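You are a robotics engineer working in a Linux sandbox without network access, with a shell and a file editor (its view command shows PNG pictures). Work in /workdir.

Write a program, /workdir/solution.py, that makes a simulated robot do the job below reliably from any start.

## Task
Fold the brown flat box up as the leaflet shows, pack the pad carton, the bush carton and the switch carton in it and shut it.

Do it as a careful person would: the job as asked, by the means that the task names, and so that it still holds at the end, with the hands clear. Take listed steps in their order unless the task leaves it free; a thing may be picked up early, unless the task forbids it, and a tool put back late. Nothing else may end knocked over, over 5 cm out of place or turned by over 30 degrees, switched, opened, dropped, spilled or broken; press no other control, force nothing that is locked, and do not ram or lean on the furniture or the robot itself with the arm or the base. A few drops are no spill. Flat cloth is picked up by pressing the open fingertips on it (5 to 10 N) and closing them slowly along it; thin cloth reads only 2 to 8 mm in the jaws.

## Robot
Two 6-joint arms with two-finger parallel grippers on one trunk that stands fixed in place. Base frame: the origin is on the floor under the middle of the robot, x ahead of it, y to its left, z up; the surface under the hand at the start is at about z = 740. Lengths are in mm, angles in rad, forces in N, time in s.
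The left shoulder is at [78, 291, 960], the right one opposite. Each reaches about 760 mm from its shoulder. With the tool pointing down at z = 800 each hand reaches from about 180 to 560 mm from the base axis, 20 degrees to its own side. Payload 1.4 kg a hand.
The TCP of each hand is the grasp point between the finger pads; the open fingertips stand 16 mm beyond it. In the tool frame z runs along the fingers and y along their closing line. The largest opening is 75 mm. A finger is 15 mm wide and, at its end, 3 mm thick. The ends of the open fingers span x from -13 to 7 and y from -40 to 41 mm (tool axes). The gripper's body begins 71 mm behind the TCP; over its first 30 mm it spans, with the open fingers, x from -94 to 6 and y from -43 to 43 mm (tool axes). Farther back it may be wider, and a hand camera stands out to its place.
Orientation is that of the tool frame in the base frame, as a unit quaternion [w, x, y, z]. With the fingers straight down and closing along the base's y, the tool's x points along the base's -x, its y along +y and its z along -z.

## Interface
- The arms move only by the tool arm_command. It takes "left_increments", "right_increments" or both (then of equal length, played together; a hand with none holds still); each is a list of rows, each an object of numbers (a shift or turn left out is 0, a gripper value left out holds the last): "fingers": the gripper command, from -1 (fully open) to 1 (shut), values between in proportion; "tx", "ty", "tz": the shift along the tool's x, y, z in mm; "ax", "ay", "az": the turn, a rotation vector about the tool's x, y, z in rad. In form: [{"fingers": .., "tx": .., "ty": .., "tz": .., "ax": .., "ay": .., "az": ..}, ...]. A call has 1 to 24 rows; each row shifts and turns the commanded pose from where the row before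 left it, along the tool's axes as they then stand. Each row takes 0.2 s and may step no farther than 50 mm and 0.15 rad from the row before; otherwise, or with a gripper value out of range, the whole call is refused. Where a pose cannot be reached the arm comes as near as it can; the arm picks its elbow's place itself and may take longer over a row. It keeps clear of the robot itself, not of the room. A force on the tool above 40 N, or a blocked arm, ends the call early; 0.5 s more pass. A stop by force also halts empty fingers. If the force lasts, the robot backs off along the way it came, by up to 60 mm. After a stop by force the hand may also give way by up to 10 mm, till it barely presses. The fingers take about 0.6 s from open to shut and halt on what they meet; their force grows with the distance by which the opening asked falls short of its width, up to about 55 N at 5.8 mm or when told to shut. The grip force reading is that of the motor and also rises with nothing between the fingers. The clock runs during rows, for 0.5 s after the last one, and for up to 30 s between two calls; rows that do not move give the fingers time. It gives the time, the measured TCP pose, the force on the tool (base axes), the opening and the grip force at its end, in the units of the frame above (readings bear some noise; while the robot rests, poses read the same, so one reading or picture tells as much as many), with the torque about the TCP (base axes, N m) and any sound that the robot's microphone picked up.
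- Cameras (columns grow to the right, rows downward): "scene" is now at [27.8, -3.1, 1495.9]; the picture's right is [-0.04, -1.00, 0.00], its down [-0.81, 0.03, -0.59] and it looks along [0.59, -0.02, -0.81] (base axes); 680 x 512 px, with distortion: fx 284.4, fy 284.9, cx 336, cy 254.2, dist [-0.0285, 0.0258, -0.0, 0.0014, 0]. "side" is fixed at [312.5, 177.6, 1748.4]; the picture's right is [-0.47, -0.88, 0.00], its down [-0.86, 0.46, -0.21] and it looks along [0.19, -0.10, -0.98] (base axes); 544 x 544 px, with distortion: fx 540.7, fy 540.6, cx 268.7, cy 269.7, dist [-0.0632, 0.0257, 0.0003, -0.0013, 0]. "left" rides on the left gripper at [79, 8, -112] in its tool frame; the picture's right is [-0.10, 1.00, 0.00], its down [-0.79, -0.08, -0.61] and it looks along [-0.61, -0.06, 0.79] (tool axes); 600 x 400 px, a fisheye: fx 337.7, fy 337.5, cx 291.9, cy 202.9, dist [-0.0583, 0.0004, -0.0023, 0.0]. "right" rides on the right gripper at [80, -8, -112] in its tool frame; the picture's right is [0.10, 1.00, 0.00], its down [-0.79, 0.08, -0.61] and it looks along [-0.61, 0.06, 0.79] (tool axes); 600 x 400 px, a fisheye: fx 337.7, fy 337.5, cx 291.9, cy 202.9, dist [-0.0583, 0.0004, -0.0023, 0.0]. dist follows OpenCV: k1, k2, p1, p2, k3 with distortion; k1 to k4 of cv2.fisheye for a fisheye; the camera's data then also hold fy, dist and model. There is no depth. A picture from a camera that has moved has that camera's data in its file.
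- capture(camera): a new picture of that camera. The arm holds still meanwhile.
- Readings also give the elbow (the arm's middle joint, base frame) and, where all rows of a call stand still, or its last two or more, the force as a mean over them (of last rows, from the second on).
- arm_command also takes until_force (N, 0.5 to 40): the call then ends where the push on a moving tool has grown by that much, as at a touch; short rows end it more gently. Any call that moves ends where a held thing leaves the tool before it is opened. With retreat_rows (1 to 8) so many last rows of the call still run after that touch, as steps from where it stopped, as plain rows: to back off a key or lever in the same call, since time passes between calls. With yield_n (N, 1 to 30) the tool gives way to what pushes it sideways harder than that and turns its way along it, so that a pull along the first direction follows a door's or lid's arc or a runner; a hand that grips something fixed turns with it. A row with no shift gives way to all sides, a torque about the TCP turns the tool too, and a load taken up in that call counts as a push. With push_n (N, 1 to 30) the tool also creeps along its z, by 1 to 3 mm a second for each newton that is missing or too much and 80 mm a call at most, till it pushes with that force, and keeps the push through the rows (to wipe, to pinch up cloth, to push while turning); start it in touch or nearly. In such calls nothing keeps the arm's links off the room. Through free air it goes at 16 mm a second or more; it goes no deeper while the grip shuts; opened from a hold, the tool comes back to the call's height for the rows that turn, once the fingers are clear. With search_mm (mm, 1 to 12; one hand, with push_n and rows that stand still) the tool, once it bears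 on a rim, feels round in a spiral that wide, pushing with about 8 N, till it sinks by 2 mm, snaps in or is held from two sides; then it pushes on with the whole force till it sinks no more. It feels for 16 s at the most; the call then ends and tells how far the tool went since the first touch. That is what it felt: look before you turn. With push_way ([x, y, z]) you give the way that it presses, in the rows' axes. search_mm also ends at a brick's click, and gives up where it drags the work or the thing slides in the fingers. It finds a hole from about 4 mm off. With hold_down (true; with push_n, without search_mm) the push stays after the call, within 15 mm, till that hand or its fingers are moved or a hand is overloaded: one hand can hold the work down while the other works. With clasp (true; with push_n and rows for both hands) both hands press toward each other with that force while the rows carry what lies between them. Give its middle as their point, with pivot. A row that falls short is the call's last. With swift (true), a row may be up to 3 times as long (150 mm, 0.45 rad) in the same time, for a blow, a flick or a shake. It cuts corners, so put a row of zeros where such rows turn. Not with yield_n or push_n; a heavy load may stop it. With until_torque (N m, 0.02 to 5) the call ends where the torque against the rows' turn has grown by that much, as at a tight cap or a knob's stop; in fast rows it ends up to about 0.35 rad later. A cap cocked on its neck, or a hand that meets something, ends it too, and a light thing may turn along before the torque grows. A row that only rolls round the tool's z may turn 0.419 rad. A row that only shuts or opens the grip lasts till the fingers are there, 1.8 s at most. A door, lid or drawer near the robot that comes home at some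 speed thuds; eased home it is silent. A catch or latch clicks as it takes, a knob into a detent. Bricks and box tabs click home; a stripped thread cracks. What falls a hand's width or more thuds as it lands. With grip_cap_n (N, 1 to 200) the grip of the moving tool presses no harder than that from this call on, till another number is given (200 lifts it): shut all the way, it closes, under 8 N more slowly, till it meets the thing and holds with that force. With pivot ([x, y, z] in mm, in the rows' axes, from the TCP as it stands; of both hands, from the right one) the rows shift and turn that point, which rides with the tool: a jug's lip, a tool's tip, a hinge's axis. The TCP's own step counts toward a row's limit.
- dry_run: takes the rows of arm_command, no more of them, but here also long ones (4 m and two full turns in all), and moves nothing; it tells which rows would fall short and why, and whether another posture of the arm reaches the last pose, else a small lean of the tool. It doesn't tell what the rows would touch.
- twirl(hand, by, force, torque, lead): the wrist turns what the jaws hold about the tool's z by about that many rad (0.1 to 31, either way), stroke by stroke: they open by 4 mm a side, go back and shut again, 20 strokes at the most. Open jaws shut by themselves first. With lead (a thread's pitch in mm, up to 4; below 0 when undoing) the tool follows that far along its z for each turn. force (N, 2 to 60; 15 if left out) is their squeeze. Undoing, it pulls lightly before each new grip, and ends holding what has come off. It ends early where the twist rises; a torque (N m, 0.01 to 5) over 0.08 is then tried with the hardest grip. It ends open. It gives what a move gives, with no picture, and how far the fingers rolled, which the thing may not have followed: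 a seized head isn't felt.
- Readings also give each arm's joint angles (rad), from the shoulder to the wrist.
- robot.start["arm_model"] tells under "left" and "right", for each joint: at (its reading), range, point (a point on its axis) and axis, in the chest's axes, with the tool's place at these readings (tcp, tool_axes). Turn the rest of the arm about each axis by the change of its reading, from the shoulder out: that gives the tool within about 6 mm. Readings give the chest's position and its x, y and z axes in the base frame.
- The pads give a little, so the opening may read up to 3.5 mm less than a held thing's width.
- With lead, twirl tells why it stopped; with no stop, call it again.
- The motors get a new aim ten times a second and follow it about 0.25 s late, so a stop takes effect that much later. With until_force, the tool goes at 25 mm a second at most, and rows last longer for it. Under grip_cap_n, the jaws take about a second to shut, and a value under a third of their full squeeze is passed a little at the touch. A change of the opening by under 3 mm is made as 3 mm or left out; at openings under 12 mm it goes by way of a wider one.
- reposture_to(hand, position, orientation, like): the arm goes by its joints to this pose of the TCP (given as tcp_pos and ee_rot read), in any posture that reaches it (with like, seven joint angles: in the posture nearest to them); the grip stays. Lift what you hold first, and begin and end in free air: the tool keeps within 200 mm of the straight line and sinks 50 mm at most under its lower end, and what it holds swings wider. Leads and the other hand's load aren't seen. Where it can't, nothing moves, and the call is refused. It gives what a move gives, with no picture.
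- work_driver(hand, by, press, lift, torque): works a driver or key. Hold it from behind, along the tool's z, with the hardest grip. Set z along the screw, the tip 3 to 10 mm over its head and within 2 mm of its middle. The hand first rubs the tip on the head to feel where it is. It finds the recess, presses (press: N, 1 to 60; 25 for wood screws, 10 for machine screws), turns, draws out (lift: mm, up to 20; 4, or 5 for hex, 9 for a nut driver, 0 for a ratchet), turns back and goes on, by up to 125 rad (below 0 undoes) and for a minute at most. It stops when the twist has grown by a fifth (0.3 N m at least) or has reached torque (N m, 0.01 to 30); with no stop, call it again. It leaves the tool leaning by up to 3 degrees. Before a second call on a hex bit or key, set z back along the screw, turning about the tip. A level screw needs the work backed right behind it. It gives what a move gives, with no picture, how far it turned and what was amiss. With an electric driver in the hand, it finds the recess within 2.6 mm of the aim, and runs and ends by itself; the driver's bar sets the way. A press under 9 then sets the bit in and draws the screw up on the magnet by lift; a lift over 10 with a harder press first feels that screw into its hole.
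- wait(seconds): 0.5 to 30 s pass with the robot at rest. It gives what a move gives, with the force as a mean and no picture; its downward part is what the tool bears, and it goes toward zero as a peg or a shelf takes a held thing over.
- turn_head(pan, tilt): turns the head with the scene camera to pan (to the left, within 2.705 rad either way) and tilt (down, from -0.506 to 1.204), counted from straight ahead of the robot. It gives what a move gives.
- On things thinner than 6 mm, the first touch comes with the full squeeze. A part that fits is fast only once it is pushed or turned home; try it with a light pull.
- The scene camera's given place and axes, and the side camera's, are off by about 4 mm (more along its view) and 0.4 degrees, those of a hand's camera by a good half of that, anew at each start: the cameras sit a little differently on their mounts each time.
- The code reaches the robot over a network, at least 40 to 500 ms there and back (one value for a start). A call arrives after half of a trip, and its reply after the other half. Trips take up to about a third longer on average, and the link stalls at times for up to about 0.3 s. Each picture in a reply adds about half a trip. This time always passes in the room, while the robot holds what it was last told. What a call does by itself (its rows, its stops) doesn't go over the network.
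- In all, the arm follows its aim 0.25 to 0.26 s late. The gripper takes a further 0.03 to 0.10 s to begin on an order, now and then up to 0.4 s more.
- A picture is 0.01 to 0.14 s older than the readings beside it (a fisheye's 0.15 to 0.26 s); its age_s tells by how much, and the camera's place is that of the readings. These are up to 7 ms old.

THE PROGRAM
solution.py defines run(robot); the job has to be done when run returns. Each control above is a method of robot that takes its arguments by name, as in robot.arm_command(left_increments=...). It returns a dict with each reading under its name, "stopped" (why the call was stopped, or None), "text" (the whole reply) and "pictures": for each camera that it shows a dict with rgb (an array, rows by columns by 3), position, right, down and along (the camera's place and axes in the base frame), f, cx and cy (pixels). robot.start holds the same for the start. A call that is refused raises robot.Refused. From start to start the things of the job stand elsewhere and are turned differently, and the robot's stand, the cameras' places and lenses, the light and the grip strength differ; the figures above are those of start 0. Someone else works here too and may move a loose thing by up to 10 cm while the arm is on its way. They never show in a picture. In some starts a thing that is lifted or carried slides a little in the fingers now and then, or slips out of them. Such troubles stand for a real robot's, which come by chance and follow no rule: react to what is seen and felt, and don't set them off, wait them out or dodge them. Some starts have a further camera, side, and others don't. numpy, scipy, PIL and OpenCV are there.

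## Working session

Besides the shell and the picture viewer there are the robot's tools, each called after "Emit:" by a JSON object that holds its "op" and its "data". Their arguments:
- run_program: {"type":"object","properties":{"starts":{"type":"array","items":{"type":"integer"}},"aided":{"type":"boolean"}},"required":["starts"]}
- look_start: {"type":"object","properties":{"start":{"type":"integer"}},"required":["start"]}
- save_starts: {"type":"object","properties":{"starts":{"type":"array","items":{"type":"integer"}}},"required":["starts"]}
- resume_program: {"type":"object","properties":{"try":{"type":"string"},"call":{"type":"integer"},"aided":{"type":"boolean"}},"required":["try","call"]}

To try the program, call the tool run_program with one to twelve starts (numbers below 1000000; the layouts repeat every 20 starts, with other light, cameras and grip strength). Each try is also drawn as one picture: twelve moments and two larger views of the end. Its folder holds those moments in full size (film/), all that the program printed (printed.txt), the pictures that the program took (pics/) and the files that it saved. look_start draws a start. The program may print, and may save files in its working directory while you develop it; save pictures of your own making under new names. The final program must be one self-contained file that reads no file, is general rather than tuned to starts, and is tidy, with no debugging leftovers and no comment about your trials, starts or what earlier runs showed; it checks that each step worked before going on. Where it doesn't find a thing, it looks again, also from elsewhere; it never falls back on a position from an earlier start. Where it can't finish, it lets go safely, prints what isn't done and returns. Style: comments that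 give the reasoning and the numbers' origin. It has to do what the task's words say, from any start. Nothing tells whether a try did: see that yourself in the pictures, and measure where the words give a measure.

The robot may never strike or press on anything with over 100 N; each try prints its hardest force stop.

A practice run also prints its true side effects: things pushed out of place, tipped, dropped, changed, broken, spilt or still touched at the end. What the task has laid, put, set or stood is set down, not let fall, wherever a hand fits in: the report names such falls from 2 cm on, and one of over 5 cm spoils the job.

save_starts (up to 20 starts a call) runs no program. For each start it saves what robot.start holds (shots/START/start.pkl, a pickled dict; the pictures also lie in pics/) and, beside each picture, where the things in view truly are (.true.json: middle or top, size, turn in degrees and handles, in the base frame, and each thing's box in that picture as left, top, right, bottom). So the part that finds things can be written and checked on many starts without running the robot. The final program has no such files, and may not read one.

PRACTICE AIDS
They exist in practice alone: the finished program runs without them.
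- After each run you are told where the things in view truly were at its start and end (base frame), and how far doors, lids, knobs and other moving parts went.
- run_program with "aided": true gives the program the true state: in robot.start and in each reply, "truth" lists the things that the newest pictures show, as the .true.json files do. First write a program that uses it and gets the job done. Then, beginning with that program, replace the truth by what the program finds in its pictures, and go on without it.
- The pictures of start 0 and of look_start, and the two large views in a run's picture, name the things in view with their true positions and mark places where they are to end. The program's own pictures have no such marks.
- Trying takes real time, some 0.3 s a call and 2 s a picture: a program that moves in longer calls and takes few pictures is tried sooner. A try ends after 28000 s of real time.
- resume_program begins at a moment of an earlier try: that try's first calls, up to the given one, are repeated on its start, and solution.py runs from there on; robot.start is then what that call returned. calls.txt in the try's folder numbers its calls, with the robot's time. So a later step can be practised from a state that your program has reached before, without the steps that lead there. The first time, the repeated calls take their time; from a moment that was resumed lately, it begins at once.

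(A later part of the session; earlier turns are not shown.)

```bash
cd /workdir; ls; wc -l src/*; cat src/j_pack.py
```

```text
build.sh
dev
log.txt
pics
runs
shots
solution.py
src
start0
tab.py
tab2.py
    57 src/a_head.py
    92 src/b_camera.py
   214 src/c_box.py
   117 src/d_belief.py
   218 src/e_arm.py
   123 src/f_find.py
   215 src/g_cell.py
   306 src/h_moves.py
   415 src/i_fold.py
   222 src/j_pack.py
   145 src/k_shut.py
    79 src/z_main.py
  2203 total
# ---------------------------------------------------------------- the cartons

# The cartons' places along the box. Between them and to the walls is room for an opened finger.
SLOTS = {"pad": 0, "bush": -58, "switch": 58}
THINNEST = 12  # an opening less than any side of any carton
# Half the box's inside: with the 5 mm that the head may be off, and clear of the wings and the flap.
WALLS, CLEAR = (105, 73), (94, 63)


def locate(cell, name):
    """A carton's place and turn, from the head, else from the hands held over the bench."""
    for at in (PARKED, WIDE):
        cell.park(at=at)
        place = find_carton(cell.survey(), name)
        if place is not None:
            return place
    for arm, y in itertools.product(cell.arms, (450, 250)):
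        cell.go(arm, arm.above(vec(380, y * arm.side, 960), opening=75))
        picture = cell.picture(arm)
        cell.belief.observe(picture)
        cell.park(arm)
        place = find_carton(picture, name)
        if place is not None:
            return place
    raise Trouble(f"the {name} carton is not in view")


def plan_grasp(arm, place, goal, yaws, slants, margin):
    """The least tilted hand that reaches a carton both at its place and, at one of the yaws, at goal.

    Gives the steps for both. Beyond the pitches here the hand's body or camera meets the bench.
    """
    at, tilts = vec(*place[:2], TABLE + 4), itertools.product((0, -10, 10, -20, 20, -30, -40), slants)
    for pitch, slant in sorted(tilts, key=lambda tilt: abs(tilt[0]) + 2 * abs(tilt[1])):
        for sign in (1, -1):
            along = rot(UP * place[2]) @ AHEAD * sign
            axes = rot(along * slant * DEG) @ hand_axes(-UP, along, pitch)
            if arm.margin(at, axes) > margin:
                for yaw in yaws:
                    turned = rot(UP * (yaw - place[2])) @ axes
                    if arm.margin(goal, turned) > margin:
                        return Step(at, axes, speed=60), Step(goal + UP * 4.5, turned, speed=60)
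    return None


def is_cramped(cell, name, place):
    """Whether a long face of a carton in the box is too near a wall for an opened finger."""
    across = rot(UP * (place[2] - cell.belief.mean[2]))[:2, 1] * (CARTONS[name][1] / 2 + 10)
    return (np.abs(in_box(cell, name, place).mean(0)) + np.abs(across) > CLEAR).any()


def approach(cell, arm, name, place, goal, yaws, slants, across):
    """Brings the open hand over a carton and gives the steps at which to take it and to put it down.

    The hand looks from right above. If the carton is elsewhere by then, it follows and looks again.
    """
    settled = False
    for _ in range(5):
        grasp = plan_grasp(arm, place + UP * across, goal, yaws + across, slants, 0.08 if settled else 0.13)
        if grasp is None:
            break
        if settled:
            return grasp
        cell.go(arm, arm.off(grasp[0], UP * 130, opening=75), arm.off(grasp[0], UP * 70))
        picture = cell.picture(arm)
        cell.belief.observe(picture)
        before, place = place, find_carton(picture, name, place)
        if place is None:
            raise Trouble(f"the {name} carton is not under the hand")
        turn = wrap(2 * (place[2] - before[2])) / 2
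        place[2] = before[2] + turn
        settled = np.linalg.norm(place[:2] - before[:2]) < 25 and abs(turn) < 15 * DEG
    raise Trouble(f"the {name} carton is out of reach")


def carry_carton(cell, arm, name, place, goal, yaws, height, slants=(0,)):
    """Takes a carton by its long faces and sets it down at goal, lifted by height on the way."""
    def carry(start, end):
        """Gives whether the carton has come down all the way, or at least onto another one."""
        low, lifted = min(height, 65), start.at[2] - take.at[2]
        cell.go(arm, *[arm.off(start, UP * max(rise - lifted, 0), speed=speed)
                       for rise, speed in ((15, 60), (low, 150), (height, 150))],
                arm.off(end, UP * height, speed=180), arm.off(end, UP * low, speed=150))
        if arm.opening < THINNEST:
            return False
        cell.go(arm, replace(end, at=end.at + UP * 28, speed=100))
        if arm.where()[2] > end.at[2] + 42:
            return False
        cell.go(arm, replace(end, at=end.at + UP * 6), replace(end, force=-UP, speed=20))
        return True

    (length, width, _), inside = CARTONS[name], lies_within(cell, name, place, (115, 85))
    by_ends = inside and length < 66 and is_cramped(cell, name, place)
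    take, put = approach(cell, arm, name, place, goal, yaws, slants, by_ends * 90 * DEG)
    if inside:  # the fingers widen upward, so they take hold off the middle, away from the wall
        along = unit(take.axes[:, 0] * (1, 1, 0))
        shift = np.clip((cell.at(0, 0) - take.at) @ along, -13, 13) * along @ take.axes
        take, put = (replace(step, at=step.at + step.axes @ shift) for step in (take, put))
    opening = min(75, (length if by_ends else width) + (16 if inside else 30))
    cell.go(arm, *[arm.off(take, UP * 65, opening=opening)] * 3, arm.off(take, UP * 28, speed=150), take)
    if arm.where()[2] > take.at[2] + 9:
        raise Trouble(f"a finger has come down on the {name} carton")
    cell.grip(arm, take, 20, THINNEST)
    arrived = False
    with suppress(Trouble):  # held up on its way, the carton is taken back rather than let fall
        arrived = carry(take, put)
    if arm.opening < THINNEST:
        raise Trouble(f"the {name} carton slipped out of the fingers")
    if not arrived:
        carry(Step(arm.where(), arm.pose()[1]), take)
    end = put if arrived else take
    cell.go(arm, *[replace(end, opening=arm.opening + 12)] * 3, arm.off(end, UP * 65, speed=80),
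            arm.off(end, UP * max(height, 150)))
    if not arrived:
        raise Trouble(f"something is in the way of the {name} carton")


def nearer_arm(cell, place):
    return cell.left if place[1] > 0 else cell.right


def set_aside(cell, name, place, taken):
    """Moves a carton to the nearest free bench that an upright hand reaches well."""
    arm = nearer_arm(cell, place)
    cell.park(at=WIDE)
    view = View(cell.survey(), TABLE)
    way = np.linalg.norm(view.places - place[:2], axis=-1)
    bench = (view.bench | view.card | (way < 60)).astype("u1")
    bench = cv2.morphologyEx(bench, cv2.MORPH_CLOSE, np.ones((3, 3)))
    clear = cv2.distanceTransform(bench, cv2.DIST_L2, 5) * view.step
    apart = cv2.distanceTransform(1 - view.mask(taken), cv2.DIST_L2, 5) * view.step
    reach = np.linalg.norm(view.places - arm.foot[:2], axis=-1)
    # Room is worth far more than a short way. With 60 mm of bench and 80 to other things it is enough.
    room = np.minimum(np.minimum(clear - 60, apart - 80), 0)
    merit = np.where((reach > 250) & (reach < 450), 20 * room - way, -np.inf)
    goal = vec(*view.places[np.unravel_index(merit.argmax(), merit.shape)], TABLE)
    yaws = place[2] + vec(0, 30, -30, 60, -60) * DEG
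    carry_carton(cell, arm, name, place, goal, yaws, 35, (0, 8, -8, 16, -16, 24, -24))
    cell.park(arm)
    return goal


def outline_at(place):
    return [vec(*place[:2], TABLE) + np.c_[outline, np.zeros(len(outline))] @ rot(UP * place[2]).T
            for _, outline in OUTLINES]


def clear_bench(cell):
    """Sets those cartons aside that lie within 65 mm of the blank's ways."""
    stops = [cell.belief.mean[:3], *work_places(cell).values()]
    ways = [np.vstack(outline_at(a) + outline_at(b)) for a, b in zip(stops, stops[1:])]
    hulls = [cv2.convexHull(way[:, :2].astype("f4")) for way in ways]
    cell.park(at=WIDE)
    picture = cell.survey()
    places = {name: find_carton(picture, name) for name in CARTONS}
    places = {name: locate(cell, name) if place is None else place for name, place in places.items()}
    for name, place in places.items():
        if max(cv2.pointPolygonTest(hull, place[:2].tolist(), True) for hull in hulls) > -65:
            others = [footprint(other, places[other]) for other in places if other != name]
            places[name] = set_aside(cell, name, place, ways + others)


def footprint(name, place):
    corners = np.array([(x, y, 0) for x in (-0.5, 0.5) for y in (-0.5, 0.5)]) * CARTONS[name]
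    return corners @ rot(UP * place[2]).T + (*place[:2], TABLE)


def in_box(cell, name, place):
    """A carton's corners in the box's axes."""
    return ((footprint(name, place) - cell.at(0, 0)) @ rot(UP * cell.belief.mean[2]))[:, :2].astype("f4")


def lies_within(cell, name, place, bounds):
    return bool((np.abs(in_box(cell, name, place)) < bounds).all())


def slot(cell, name, others):
    """The free place in the box nearest to the carton's own, and the yaws at which it lies there.

    Its own is free unless another carton has slipped into it. If none is, it goes on top.
    """
    own, (length, width, _) = vec(SLOTS[name] * cell.mirror, 3), CARTONS[name]

    def is_free(x, y, turn):
        room = cv2.boxPoints(((x, y), (length + 8, width + 18), turn))  # with the opened fingers
        return (np.abs(room) < (95, 58)).all() and not any(
            cv2.intersectConvexConvex(room, in_box(cell, *other))[0] > 0 for other in others.items())

    spots = itertools.product(own[0] + np.arange(-140, 141, 4.0), own[1] + np.arange(-32, 33, 4.0), (90, 0))
    spots = sorted(spots, key=lambda spot: np.linalg.norm(spot[:2] - own) + 90 - spot[2])
    x, y, turn = next((spot for spot in spots if is_free(*spot)), spots[0])
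    return cell.at(x, y, CARD), cell.belief.mean[2] + vec(turn, turn - 180) * DEG


def pack(cell, name):
    place = locate(cell, name)
    if lies_within(cell, name, place, WALLS):
        # It has slipped in. Only if it is in the way of a wing or the flap is it taken once more.
        if lies_within(cell, name, place, CLEAR) or name in cell.retaken:
            return
        cell.retaken.add(name)
    if put_box_back(cell):
        place = locate(cell, name)
    arm, picture = nearer_arm(cell, place), cell.survey()
    others = {other: find_carton(picture, other) for other in CARTONS if other != name}
    others = {other: found for other, found in others.items() if found is not None}
    goal, yaws = slot(cell, name, others)
    # A slanted hand would hold the carton tilted, so one that lies too far out is first fetched in.
    if plan_grasp(arm, place, goal, yaws, (0,), 0.16) is None:
        set_aside(cell, name, place, cell.belief.shape().panels() + [footprint(*o) for o in others.items()])
        place = locate(cell, name)
        arm = nearer_arm(cell, place)
    # The front arm only has to clear the 54 mm wall, the back arm the open lid.
    top = max(corners[:, 2].max() for corners in cell.belief.shape().panels()) - TABLE
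    carry_carton(cell, arm, name, place, goal, yaws, 80 if arm is cell.front else top + 40)


def check_packed(cell, name):
    if not lies_within(cell, name, locate(cell, name), WALLS):
        raise Trouble(f"the {name} carton does not lie in the box")
```

```bash
cd /workdir; cat src/a_head.py src/b_camera.py src/f_find.py src/g_cell.py
```

```text
"""Folds the flat service kit box, packs the three cartons and shuts the lid."""
import itertools
import re
from contextlib import suppress
from dataclasses import dataclass, replace

import cv2
import numpy as np
from scipy.ndimage import binary_fill_holes, map_coordinates
from scipy.spatial.transform import Rotation

DEG = np.pi / 180
UP = np.array([0.0, 0.0, 1.0])
AHEAD = np.array([1.0, 0.0, 0.0])
ZERO = np.zeros(3)
TABLE = 740.0  # height of the bench top, from the task; the arms' calibration takes up the rest


class Trouble(Exception):
    """A step went wrong in a way that looking again and retrying may mend."""


def vec(*values):
    return np.array(values, float)


def unit(v):
    return v / np.linalg.norm(v)


def lean(way, toward, angle):
    """A way turned by so many degrees toward another that is square to it."""
    return way * np.cos(angle * DEG) + toward * np.sin(angle * DEG)


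def rot(v):
    """The rotation matrix of a rotation vector."""
    return cv2.Rodrigues(np.asarray(v, float))[0]


def rotvec(matrix):
    return Rotation.from_matrix(matrix).as_rotvec()


def skew(v):
    return np.array([[0, -v[2], v[1]], [v[2], 0, -v[0]], [-v[1], v[0], 0]])


def nearest_rotation(matrix):
    u, _, v = np.linalg.svd(matrix)
    return u @ v


def wrap(angle):
    return (angle + np.pi) % (2 * np.pi) - np.pi


# ---------------------------------------------------------------- pictures

class Picture:
    """One picture with its lens and its camera's place."""

    def __init__(self, data):
        self.rgb = np.asarray(data["rgb"])
        self.position = vec(*data["position"])
        self.axes = nearest_rotation(np.array([data["right"], data["down"], data["along"]], float).T)
        # As reported; and the part of the state that holds this camera's errors, the map from there
        # to its shift and turn, and the point that it turns about.
        self.reported, self.block, self.errors, self.pivot = (self.position, self.axes), None, None, None
        self.focal = vec(data["f"], data.get("fy", data["f"]))
        self.centre = vec(data["cx"], data["cy"])
        self.dist = vec(*data.get("dist", [0] * 5))
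        self.fisheye = data.get("model") == "fisheye"
        colour = cv2.GaussianBlur(self.rgb.astype("f4"), (0, 0), 0.8)
        self.light = colour.mean(-1)
        # Red minus blue over the sum: about 0.17 higher on card than on the bench, in light or shade.
        self.brown = (colour[..., 0] - colour[..., 2]) / (colour.sum(-1) + 10)
        # The black hands hide things. Card in shade is as dark but browner, and dark lines under
        # 5 px are only its cut edges.
        dark = self.light < 0.45 * np.percentile(self.light, 85)
        black = dark & (self.brown < np.median(np.append(self.brown[dark], 0)) + 0.1)
        black = cv2.morphologyEx(black.astype("u1"), cv2.MORPH_OPEN, np.ones((5, 5)))
        self.hidden = cv2.dilate(black, np.ones((7, 7)))

    def correct(self, error):
        """Shifts and turns the camera from its reported place."""
        position, axes = self.reported
        self.position = self.pivot + error[:3] + rot(error[3:]) @ (position - self.pivot)
        self.axes = rot(error[3:]) @ axes

    def project(self, points):
        x, y, z = np.moveaxis((points - self.position) @ self.axes, -1, 0)
        k = self.dist
        if self.fisheye:
            r = np.hypot(x, y) + 1e-9
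            t = np.minimum(np.arctan2(r, z), 1.5)
            gain = t * np.polyval([k[3], k[2], k[1], k[0], 1], t * t) / r
            u, v = x * gain, y * gain
        else:
            z = np.maximum(z, 0.4 * np.hypot(x, y) + 1e-9)
            x, y = x / z, y / z
            r2 = x * x + y * y
            gain = np.polyval([k[4], k[1], k[0], 1], r2)
            u = x * gain + 2 * k[2] * x * y + k[3] * (r2 + 2 * x * x)
            v = y * gain + 2 * k[3] * x * y + k[2] * (r2 + 2 * y * y)
        return np.stack([u, v], -1) * self.focal + self.centre

    @staticmethod
    def sample(image, pixels, outside=np.nan, order=1):
        return map_coordinates(image, [pixels[..., 1], pixels[..., 0]], order=order, cval=outside)

    def shows(self, pixels):
        return self.sample(self.hidden, pixels, 1, 0) == 0

    def paint(self, image, corners, value, pieces=4):
        """Fills a polygon of the room. The lens bends its sides, so each is drawn in pieces."""
        points = np.linspace(corners, np.roll(corners, -1, 0), pieces, endpoint=False, axis=1).reshape(-1, 3)
        cv2.fillPoly(image, [(self.project(points) * 16).round().astype("i4")], value, shift=4)

    def draw(self, shape):
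        """For each pixel, 0 where it should show no card, 1 on card, and 2 on the tray's steep walls."""
        image = np.zeros(self.light.shape, "f4")
        lowest_first = sorted(zip(shape.panels(), OUTLINES), key=lambda pair: pair[0][:, 2].mean())
        for corners, (name, _) in lowest_first:
            normal = unit(np.cross(corners[1] - corners[0], corners[2] - corners[0]))
            facing_up = 1 if name in LID_PARTS else normal[2] * np.sign(normal @ (self.position - corners[0]))
            self.paint(image, corners, np.interp(facing_up, (0.2, 0.7), (2, 1)))
        return image

    def contrast(self, pixels, normals):
        """The steepest change of light or colour across each pixel's edge, within 1.5 px of it."""
        line = pixels[:, None] + normals[:, None] * np.arange(-2.5, 3)[None, :, None]
        light, brown = np.log(self.sample(self.light, line) + 5), self.sample(self.brown, line)
        change = np.abs(light[:, 2:] - light[:, :-2]) + 2.5 * np.abs(brown[:, 2:] - brown[:, :-2])
        return np.nan_to_num((change * (0.7, 1, 1, 0.7)).max(1))

    def finger_end(self, near):
        """The pixel of a black finger's end, which points up in its hand's pictures, or None."""
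        corner = np.round(near).astype(int) - 18
        patch = self.light[corner[1]:corner[1] + 40, corner[0]:corner[0] + 37]
        patch = cv2.resize(patch, None, fx=4, fy=4, interpolation=cv2.INTER_CUBIC)
        finger, behind = np.percentile(patch[-20:], 10), np.median(patch[:40])
        _, labels = cv2.connectedComponents((patch < (finger + behind) / 2).astype("u1"))
        rows, columns = np.nonzero(labels == labels[-1, patch[-1].argmin()])
        if behind < 1.6 * finger or rows.min() < 4 or np.ptp(columns[rows < rows.min() + 16]) > 48:
            return None
        return corner + (vec(columns[rows < rows.min() + 8].mean(), rows.min()) - 1.5) / 4


# ---------------------------------------------------------------- finding things on the bench

class View:
    """A picture laid onto a level plane, in colours relative to the bench's own.

    Row i, column j shows the place corner + step * (i, j).
    """

    def __init__(self, picture, height, corner=(60.0, -720.0), shape=(180, 360), step=4.0):
        self.eye, self.height, self.corner, self.step = picture.position, height, vec(*corner), step
        self.places = self.corner + step * np.moveaxis(np.indices(shape), 0, -1)
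        pixels = picture.project(np.dstack([self.places, np.full(shape, height)])).astype("f4")
        rgb = cv2.remap(picture.rgb, pixels, None, cv2.INTER_LINEAR).astype("f4")
        # Of the bright part of the view, the bench is the widest stretch and less brown than card.
        light, brown = rgb.mean(-1), (rgb[..., 0] - rgb[..., 2]) / (rgb.sum(-1) + 10)
        bright = light >= 0.65 * np.percentile(light, 90)
        rgb /= np.median(rgb[bright & (brown < np.percentile(brown[bright], 20) + 0.04)], 0) + 0.1
        self.light = rgb.mean(-1)
        self.red, self.green, self.blue = np.moveaxis(rgb, -1, 0) / (rgb.sum(-1) + 0.05)
        brown = self.red - self.blue
        self.card = (brown > 0.08) & (brown < 0.35) & (self.light > 0.5)
        self.bench = (np.abs(brown) < 0.05) & (self.light > 0.6)

    def cells(self, points):
        """Where points of the room appear, as OpenCV's column and row in sixteenths."""
        rays = points - self.eye
        places = self.eye[:2] + rays[:, :2] * (self.height - self.eye[2]) / rays[:, 2:]
        return ((places - self.corner)[:, ::-1] / self.step * 16).round().astype("i4")

    def mask(self, solids):
        mask = np.zeros(self.light.shape, "u1")
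        for corners in solids:
            cv2.fillConvexPoly(mask, cv2.convexHull(self.cells(corners)), 1, shift=4)
        return mask

    def match(self, evidence, solids, band):
        """The shift at which solids cover most evidence and a band of mm around them least."""
        mask = self.mask(solids)
        around = cv2.dilate(mask, np.ones((1 + 2 * int(band / self.step),) * 2))
        column, row, width, height = cv2.boundingRect(around)
        template = (2.0 * mask - around)[row:row + height, column:column + width].astype("f4")
        evidence = np.pad(evidence, ((height // 2,) * 2, (width // 2,) * 2)).astype("f4")
        score = cv2.matchTemplate(evidence, template, cv2.TM_CCORR) / np.abs(template).sum()
        best = np.unravel_index(score.argmax(), score.shape)
        return score[best], (vec(*best) - (row + height // 2, column + width // 2)) * self.step


def find_box(picture, angles, yaws):
    """The share that matches, and the place and turn, of the box folded to these angles."""
    view = View(picture, TABLE + CARD)
    # Steep card is dark but as brown as any. The cartons in the box leave holes in it.
    card = binary_fill_holes((view.red - view.blue > 0.08) & (view.light > 0.15))
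    evidence = card * 1.0 - (view.bench & ~card)

    def match(middle, yaw):
        score, shift = view.match(evidence, Shape(np.r_[middle, yaw, angles]).panels(), 16)
        return (score, *(middle + shift), yaw)

    # Raised panels look different from place to place, so they are drawn again where they were found.
    _, *place, best = max(match(view.places.mean((0, 1)), yaw) for yaw in yaws)
    return max(match(vec(*place), best + turn * DEG) for turn in (-4, -2, 0, 2, 4))


def find_bench_edge(picture):
    """The x from which on the bench is seen. The robot's own table hides any edge nearer than 190."""
    view = View(picture, TABLE)
    top = cv2.morphologyEx((view.bench | view.card).astype("u1"), cv2.MORPH_OPEN, np.ones((15, 1)))
    ahead = np.abs(view.places[0, :, 1]) < 450
    return float(np.median(view.places[top.argmax(0), 0, 0][ahead]))


# Length, width and height, measured in rectified pictures like the blank.
CARTONS = {"pad": (74, 54, 17), "bush": (60, 32, 20), "switch": (64, 30, 22)}


def carton_evidence(view, name):
    """From 1 where the view has this carton's colour to -1 where it has another; 0 on black."""
    if name == "bush":
        # Yellow comes to 0.18, card to 0.04, and card in the box's shade to 0.11.
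        level = view.green - view.blue - np.abs(view.red - view.green) / 2
        level = level - np.interp(view.light, (0.4, 0.7), (0.16, 0.09))
    elif name == "switch":
        level = view.blue - view.red - 0.07
    else:
        # White is told from the grey bench by the light nearby, as shade falls on both alike.
        window = (1 + 2 * int(70 / view.step),) * 2
        weight = (view.bench & (view.light < 1.12)) + 1e-3 * (view.light > 0.6) + 1e-6
        nearby = np.clip(cv2.blur(view.light * weight, window) / cv2.blur(weight, window), 0.5, 1.08)
        level = np.minimum(view.light / nearby - 1.1, 0.11 - np.abs(view.red - view.blue))
    black = (level < 0) & (view.light < 0.45) & (view.red - view.blue < 0.12)
    evidence = (np.clip(level / 0.04, -1, 1) * ~black).astype("f4")
    # A patch longer than any carton is the leaflet or an arm. Print leaves gaps of up to 14 mm.
    _, labels, boxes, _ = cv2.connectedComponentsWithStats((evidence > 0.3).astype("u1"))
    evidence[(boxes[labels, 2:4].max(-1) * view.step > 125) & (labels > 0)] = -1
    return cv2.morphologyEx(evidence, cv2.MORPH_CLOSE, np.ones((1 + 2 * int(7 / view.step),) * 2))


def find_carton(picture, name, near=None, floor=TABLE):
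    """A carton's place and turn, anywhere on the bench or within 130 mm of near; else None."""
    size = vec(*CARTONS[name])
    window = ((110.0, -680.0), (220, 454), 3.0) if near is None else (near[:2] - 130, (174, 174), 1.5)
    view = View(picture, floor + size[2], *window)
    evidence = carton_evidence(view, name)
    # The white carton's shaded sides are as grey as the bench, so only its top counts.
    levels = (1,) if name == "pad" else (0, 1)
    corners = np.array([(x, y, z) for x in (-0.5, 0.5) for y in (-0.5, 0.5) for z in levels]) * size

    def solid(place):
        return [corners @ rot(UP * place[2]).T + (*place[:2], floor)]

    middle, found = view.places.mean((0, 1)), []
    for yaw in np.arange(0, 180, 10) * DEG:
        score, shift = view.match(evidence, solid([*middle, yaw]), 15)
        found.append((score, *(middle + shift), yaw))
    place = vec(*max(found)[1:])
    for stride in (4, 4, 2, 2, 1, 1):
        for way in np.diag([1, 1, 2 * DEG]) * stride:
            place = max((place, place - way, place + way),
                        key=lambda guess: (view.mask(solid(guess)) * evidence).sum())
    # Other things match by up to 0.5 from close by, and by more in the head's coarse view.
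    return place if max(found)[0] > (0.7 if near is None else 0.6) else None


# ---------------------------------------------------------------- the robot as a whole

PARKED = vec(300, 420, 950)  # the left hand's place out of the head's view of the box
WIDE = vec(180, 540, 1000)  # and out of its view of the whole bench


class Cell:
    """The robot's controls, with both arms and the belief kept up to date.

    The blank lies with its lid to the right or to the left. All moves are written for the right
    and mirrored for the left: front is the arm at the box's front wall, back the one at its lid.
    """

    def __init__(self, robot):
        self.robot, self.belief = robot, Belief()
        self.left, self.right = (Arm(robot.start, name, self.belief) for name in ("left", "right"))
        self.arms = (self.left, self.right)
        self.mirror, self.bench_edge, self.clicks, self.retaken = 1, None, 0, set()

    @property
    def front(self):
        return self.arms[::self.mirror][0]

    @property
    def back(self):
        return self.arms[::self.mirror][1]

    def other(self, arm):
        return self.right if arm is self.left else self.left

    def way(self, x, y, z=0.0):
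        """A way in the box's axes, in the room."""
        return rot(UP * self.belief.mean[2]) @ vec(x, y, z)

    def at(self, x, y, z=0.0):
        """A point in the box's axes, in the room."""
        return vec(*self.belief.mean[:2], TABLE) + self.way(x, y, z)

    def place(self, x, y=0.0, turn=0.0):
        """A place for the box, mirrored. Unturned, it lies straight across the bench."""
        return vec(x, y * self.mirror, (90 + self.mirror * (90 + turn)) * DEG)

    def read(self, reply):
        for arm in self.arms:
            arm.read(reply)
        self.clicks += reply["text"].count("click")

    def restart(self, arms, stopped=True):
        """Commands each hand to where it is.

        After a stop its command is only roughly known, and after a row out of reach it may be off.
        Close to other things the robot refuses; this is then made up for when the arm is parked.
        """
        for arm in arms:
            (at, axes), arm.adrift = arm.reading, True
            if stopped:
                arm.restart()
            x, y, z, w = Rotation.from_matrix(axes).as_quat()
            with suppress(self.robot.Refused):
                reply = self.robot.reposture_to(hand=arm.name, position=at.tolist(), orientation=[w, x, y, z],
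                                                like=arm.readings)
                arm.restart()
                arm.adrift = False
                self.read(reply)

    def move(self, paths, tries=10, **options):
        """Takes each arm along its steps, two arms step for step together."""
        before = [dict(vars(arm)) for arm in paths]
        rows, ends = {arm: [] for arm in paths}, []
        try:
            for steps in zip(*paths.values()):
                for arm, step in zip(paths, steps):
                    rows[arm] += arm.plan(step)
                ends.append(max(map(len, rows.values())))
                for some in rows.values():
                    some += [{}] * (ends[-1] - len(some))
        except Trouble:
            for arm, state in zip(paths, before):
                vars(arm).update(state)
            raise
        for first in range(0, ends[-1], 24):
            chunk = {arm.name + "_increments": rows[arm][first:first + 24] for arm in paths}
            reply = self.robot.arm_command(**chunk, **options)
            self.read(reply)
            if not reply["stopped"] and "out of reach" not in reply["text"]:
                continue
            pressing = {arm: [arm.step] for arm in self.arms if arm not in paths and arm.force.any()}
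            self.restart(self.arms, reply["stopped"])
            # Card that slides between the fingers passes for a thing lost: press on and carry on.
            row = re.search(r"row (\d+).*held thing left", reply["stopped"] or "")
            if not row or not tries:
                raise Trouble(reply["stopped"] or "out of reach")
            if pressing:
                self.move(pressing, tries - 1)
            done = np.searchsorted(ends, first + int(row[1]))
            return self.move({arm: steps[done:] for arm, steps in paths.items()}, tries - 1, **options)

    def go(self, arm, *steps, **options):
        self.move({arm: steps}, **options)

    def pause(self, seconds):
        self.read(self.robot.wait(seconds=seconds))

    def settle(self, arm):
        """A hand's picture is older than its readings, so the hand has to have come to rest."""
        for _ in range(5):
            before = arm.reading[0]
            self.pause(0.5)
            if np.linalg.norm(arm.reading[0] - before) < 1.5:
                return

    def grip(self, arm, step, force, least):
        """Shuts the fingers at this step, and checks that at least so many mm lie between them."""
        self.go(arm, *[replace(step, opening=0)] * 4, grip_cap_n=force)
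        if arm.opening < least:
            raise Trouble(f"the {arm.name} hand shut on nothing")

    def park(self, *arms, at=PARKED, opening=None):
        self.move({arm: [arm.above(at * (1, arm.side, 1), opening=opening)] for arm in arms or self.arms})
        self.restart([arm for arm in arms or self.arms if arm.adrift])

    def back_off(self):
        """Eases both hands where they are, lets go, draws them out along their fingers and parks."""
        for arm in self.arms:
            at, axes = arm.pose()
            here, opening = Step(at, axes, ZERO, speed=60), min(arm.opening + 20, 75)
            out = arm.off(here, -60 * axes[:, 2], speed=100)
            self.go(arm, here, *[replace(here, opening=opening)] * 2, out,
                    arm.off(out, UP * max(0, PARKED[2] - out.at[2])))
        self.park()

    def picture(self, arm=None):
        """A picture from a hand or else the head, with the known errors of its camera put right."""
        camera = arm.name if arm else "scene"
        if arm:
            self.settle(arm)
        reply = self.robot.capture(camera=camera)
        self.clicks += reply["text"].count("click")
        picture = Picture(reply["pictures"][camera])
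        if arm:
            arm.see_fingers(picture)
            picture.block, picture.pivot = ARMS[arm.name], arm.reading[0]
            picture.errors = arm.errors(arm.joints, camera=True)
        else:
            picture.block, picture.pivot = HEAD, picture.position
            picture.errors = np.kron(np.eye(2), picture.axes)
        picture.correct(picture.errors @ self.belief.mean[picture.block])
        if self.bench_edge:  # the floor may be as brown as the card
            floor = np.array([(x, y, TABLE) for x, y in ((-300, -500), (3, -500), (3, 500), (-300, 500))])
            picture.paint(picture.hidden, floor + AHEAD * self.bench_edge, 1, 20)
        return picture

    def sees_box(self, arm=None):
        return self.belief.observe(self.picture(arm)) > 0

    def look(self, arm):
        """Checks the box's place from this hand, else from the head. It may have slid meanwhile."""
        picture = self.picture(arm)
        for shift, turn in ((3, 1), (12, 4)):
            self.belief.shaken(shift, turn)
            if self.belief.observe(picture):
                return
        if not self.sees_box():
            raise Trouble("the box is not where it was")

    def survey(self):
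        """Finds the box with the head, wherever it lies and however far a raised lid has swung."""
        belief, picture = self.belief, self.picture()
        belief.shaken(4, 1)
        if belief.observe(picture):
            return picture
        # Shut, the box looks the same from both ends. Once found, it won't have turned round.
        yaws = belief.mean[2] + np.arange(-45, 46, 3) * DEG if self.bench_edge else np.arange(0, 360, 3) * DEG
        guesses = [belief.mean[BOX][3:].copy()]
        if belief.angle("back") > 5:
            for angles in resting_angles(COVER)[::3]:
                guesses.append(guesses[0].copy())
                guesses[-1][[CREASES.index(crease) for crease in COVER]] = angles * DEG
        (share, *place), angles = max(((find_box(picture, guess, yaws), guess) for guess in guesses),
                                      key=lambda found: found[0])
        if share < 0.5:
            raise Trouble("the box is not in view")
        belief.put(np.r_[place, angles])
        belief.observe(picture)
        return picture

    def sights(self, creases):
        """Pictures of these panels from the head and, slantwise from either side, from both hands."""
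        self.park()
        pictures = [self.survey()]
        corners = np.vstack([corners for corners, (name, _) in zip(self.belief.shape().panels(), OUTLINES)
                             if name in creases])
        target = (corners.min(0) + corners.max(0)) / 2
        height = max(corners[:, 2].max() for corners in self.belief.shape().panels()) + 50
        for arm in self.arms:
            # From here the target lies 300 mm off, in the half of the picture that the hand leaves free.
            at = arm.foot + arm.away(target) * max(np.linalg.norm((target - arm.foot)[:2]) - 90, 250)
            self.go(arm, arm.above(vec(*at[:2], max(target[2] + 150, height)), 24, opening=75))
            pictures.append(self.picture(arm))
            self.park(arm)
        return pictures

    def inspect(self, *groups):
        """Measures the angles of creases, group by group. Those of a group are searched together."""
        creases = [crease for group in groups for crease in group]
        for crease in creases:
            self.belief.expect(crease, self.belief.angle(crease), 8)
        pictures = self.sights(creases)
        for group in groups:
            self.belief.scan(pictures, group)
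        self.belief.shaken(3, 1)
        for picture in pictures:
            self.belief.observe(picture)
```

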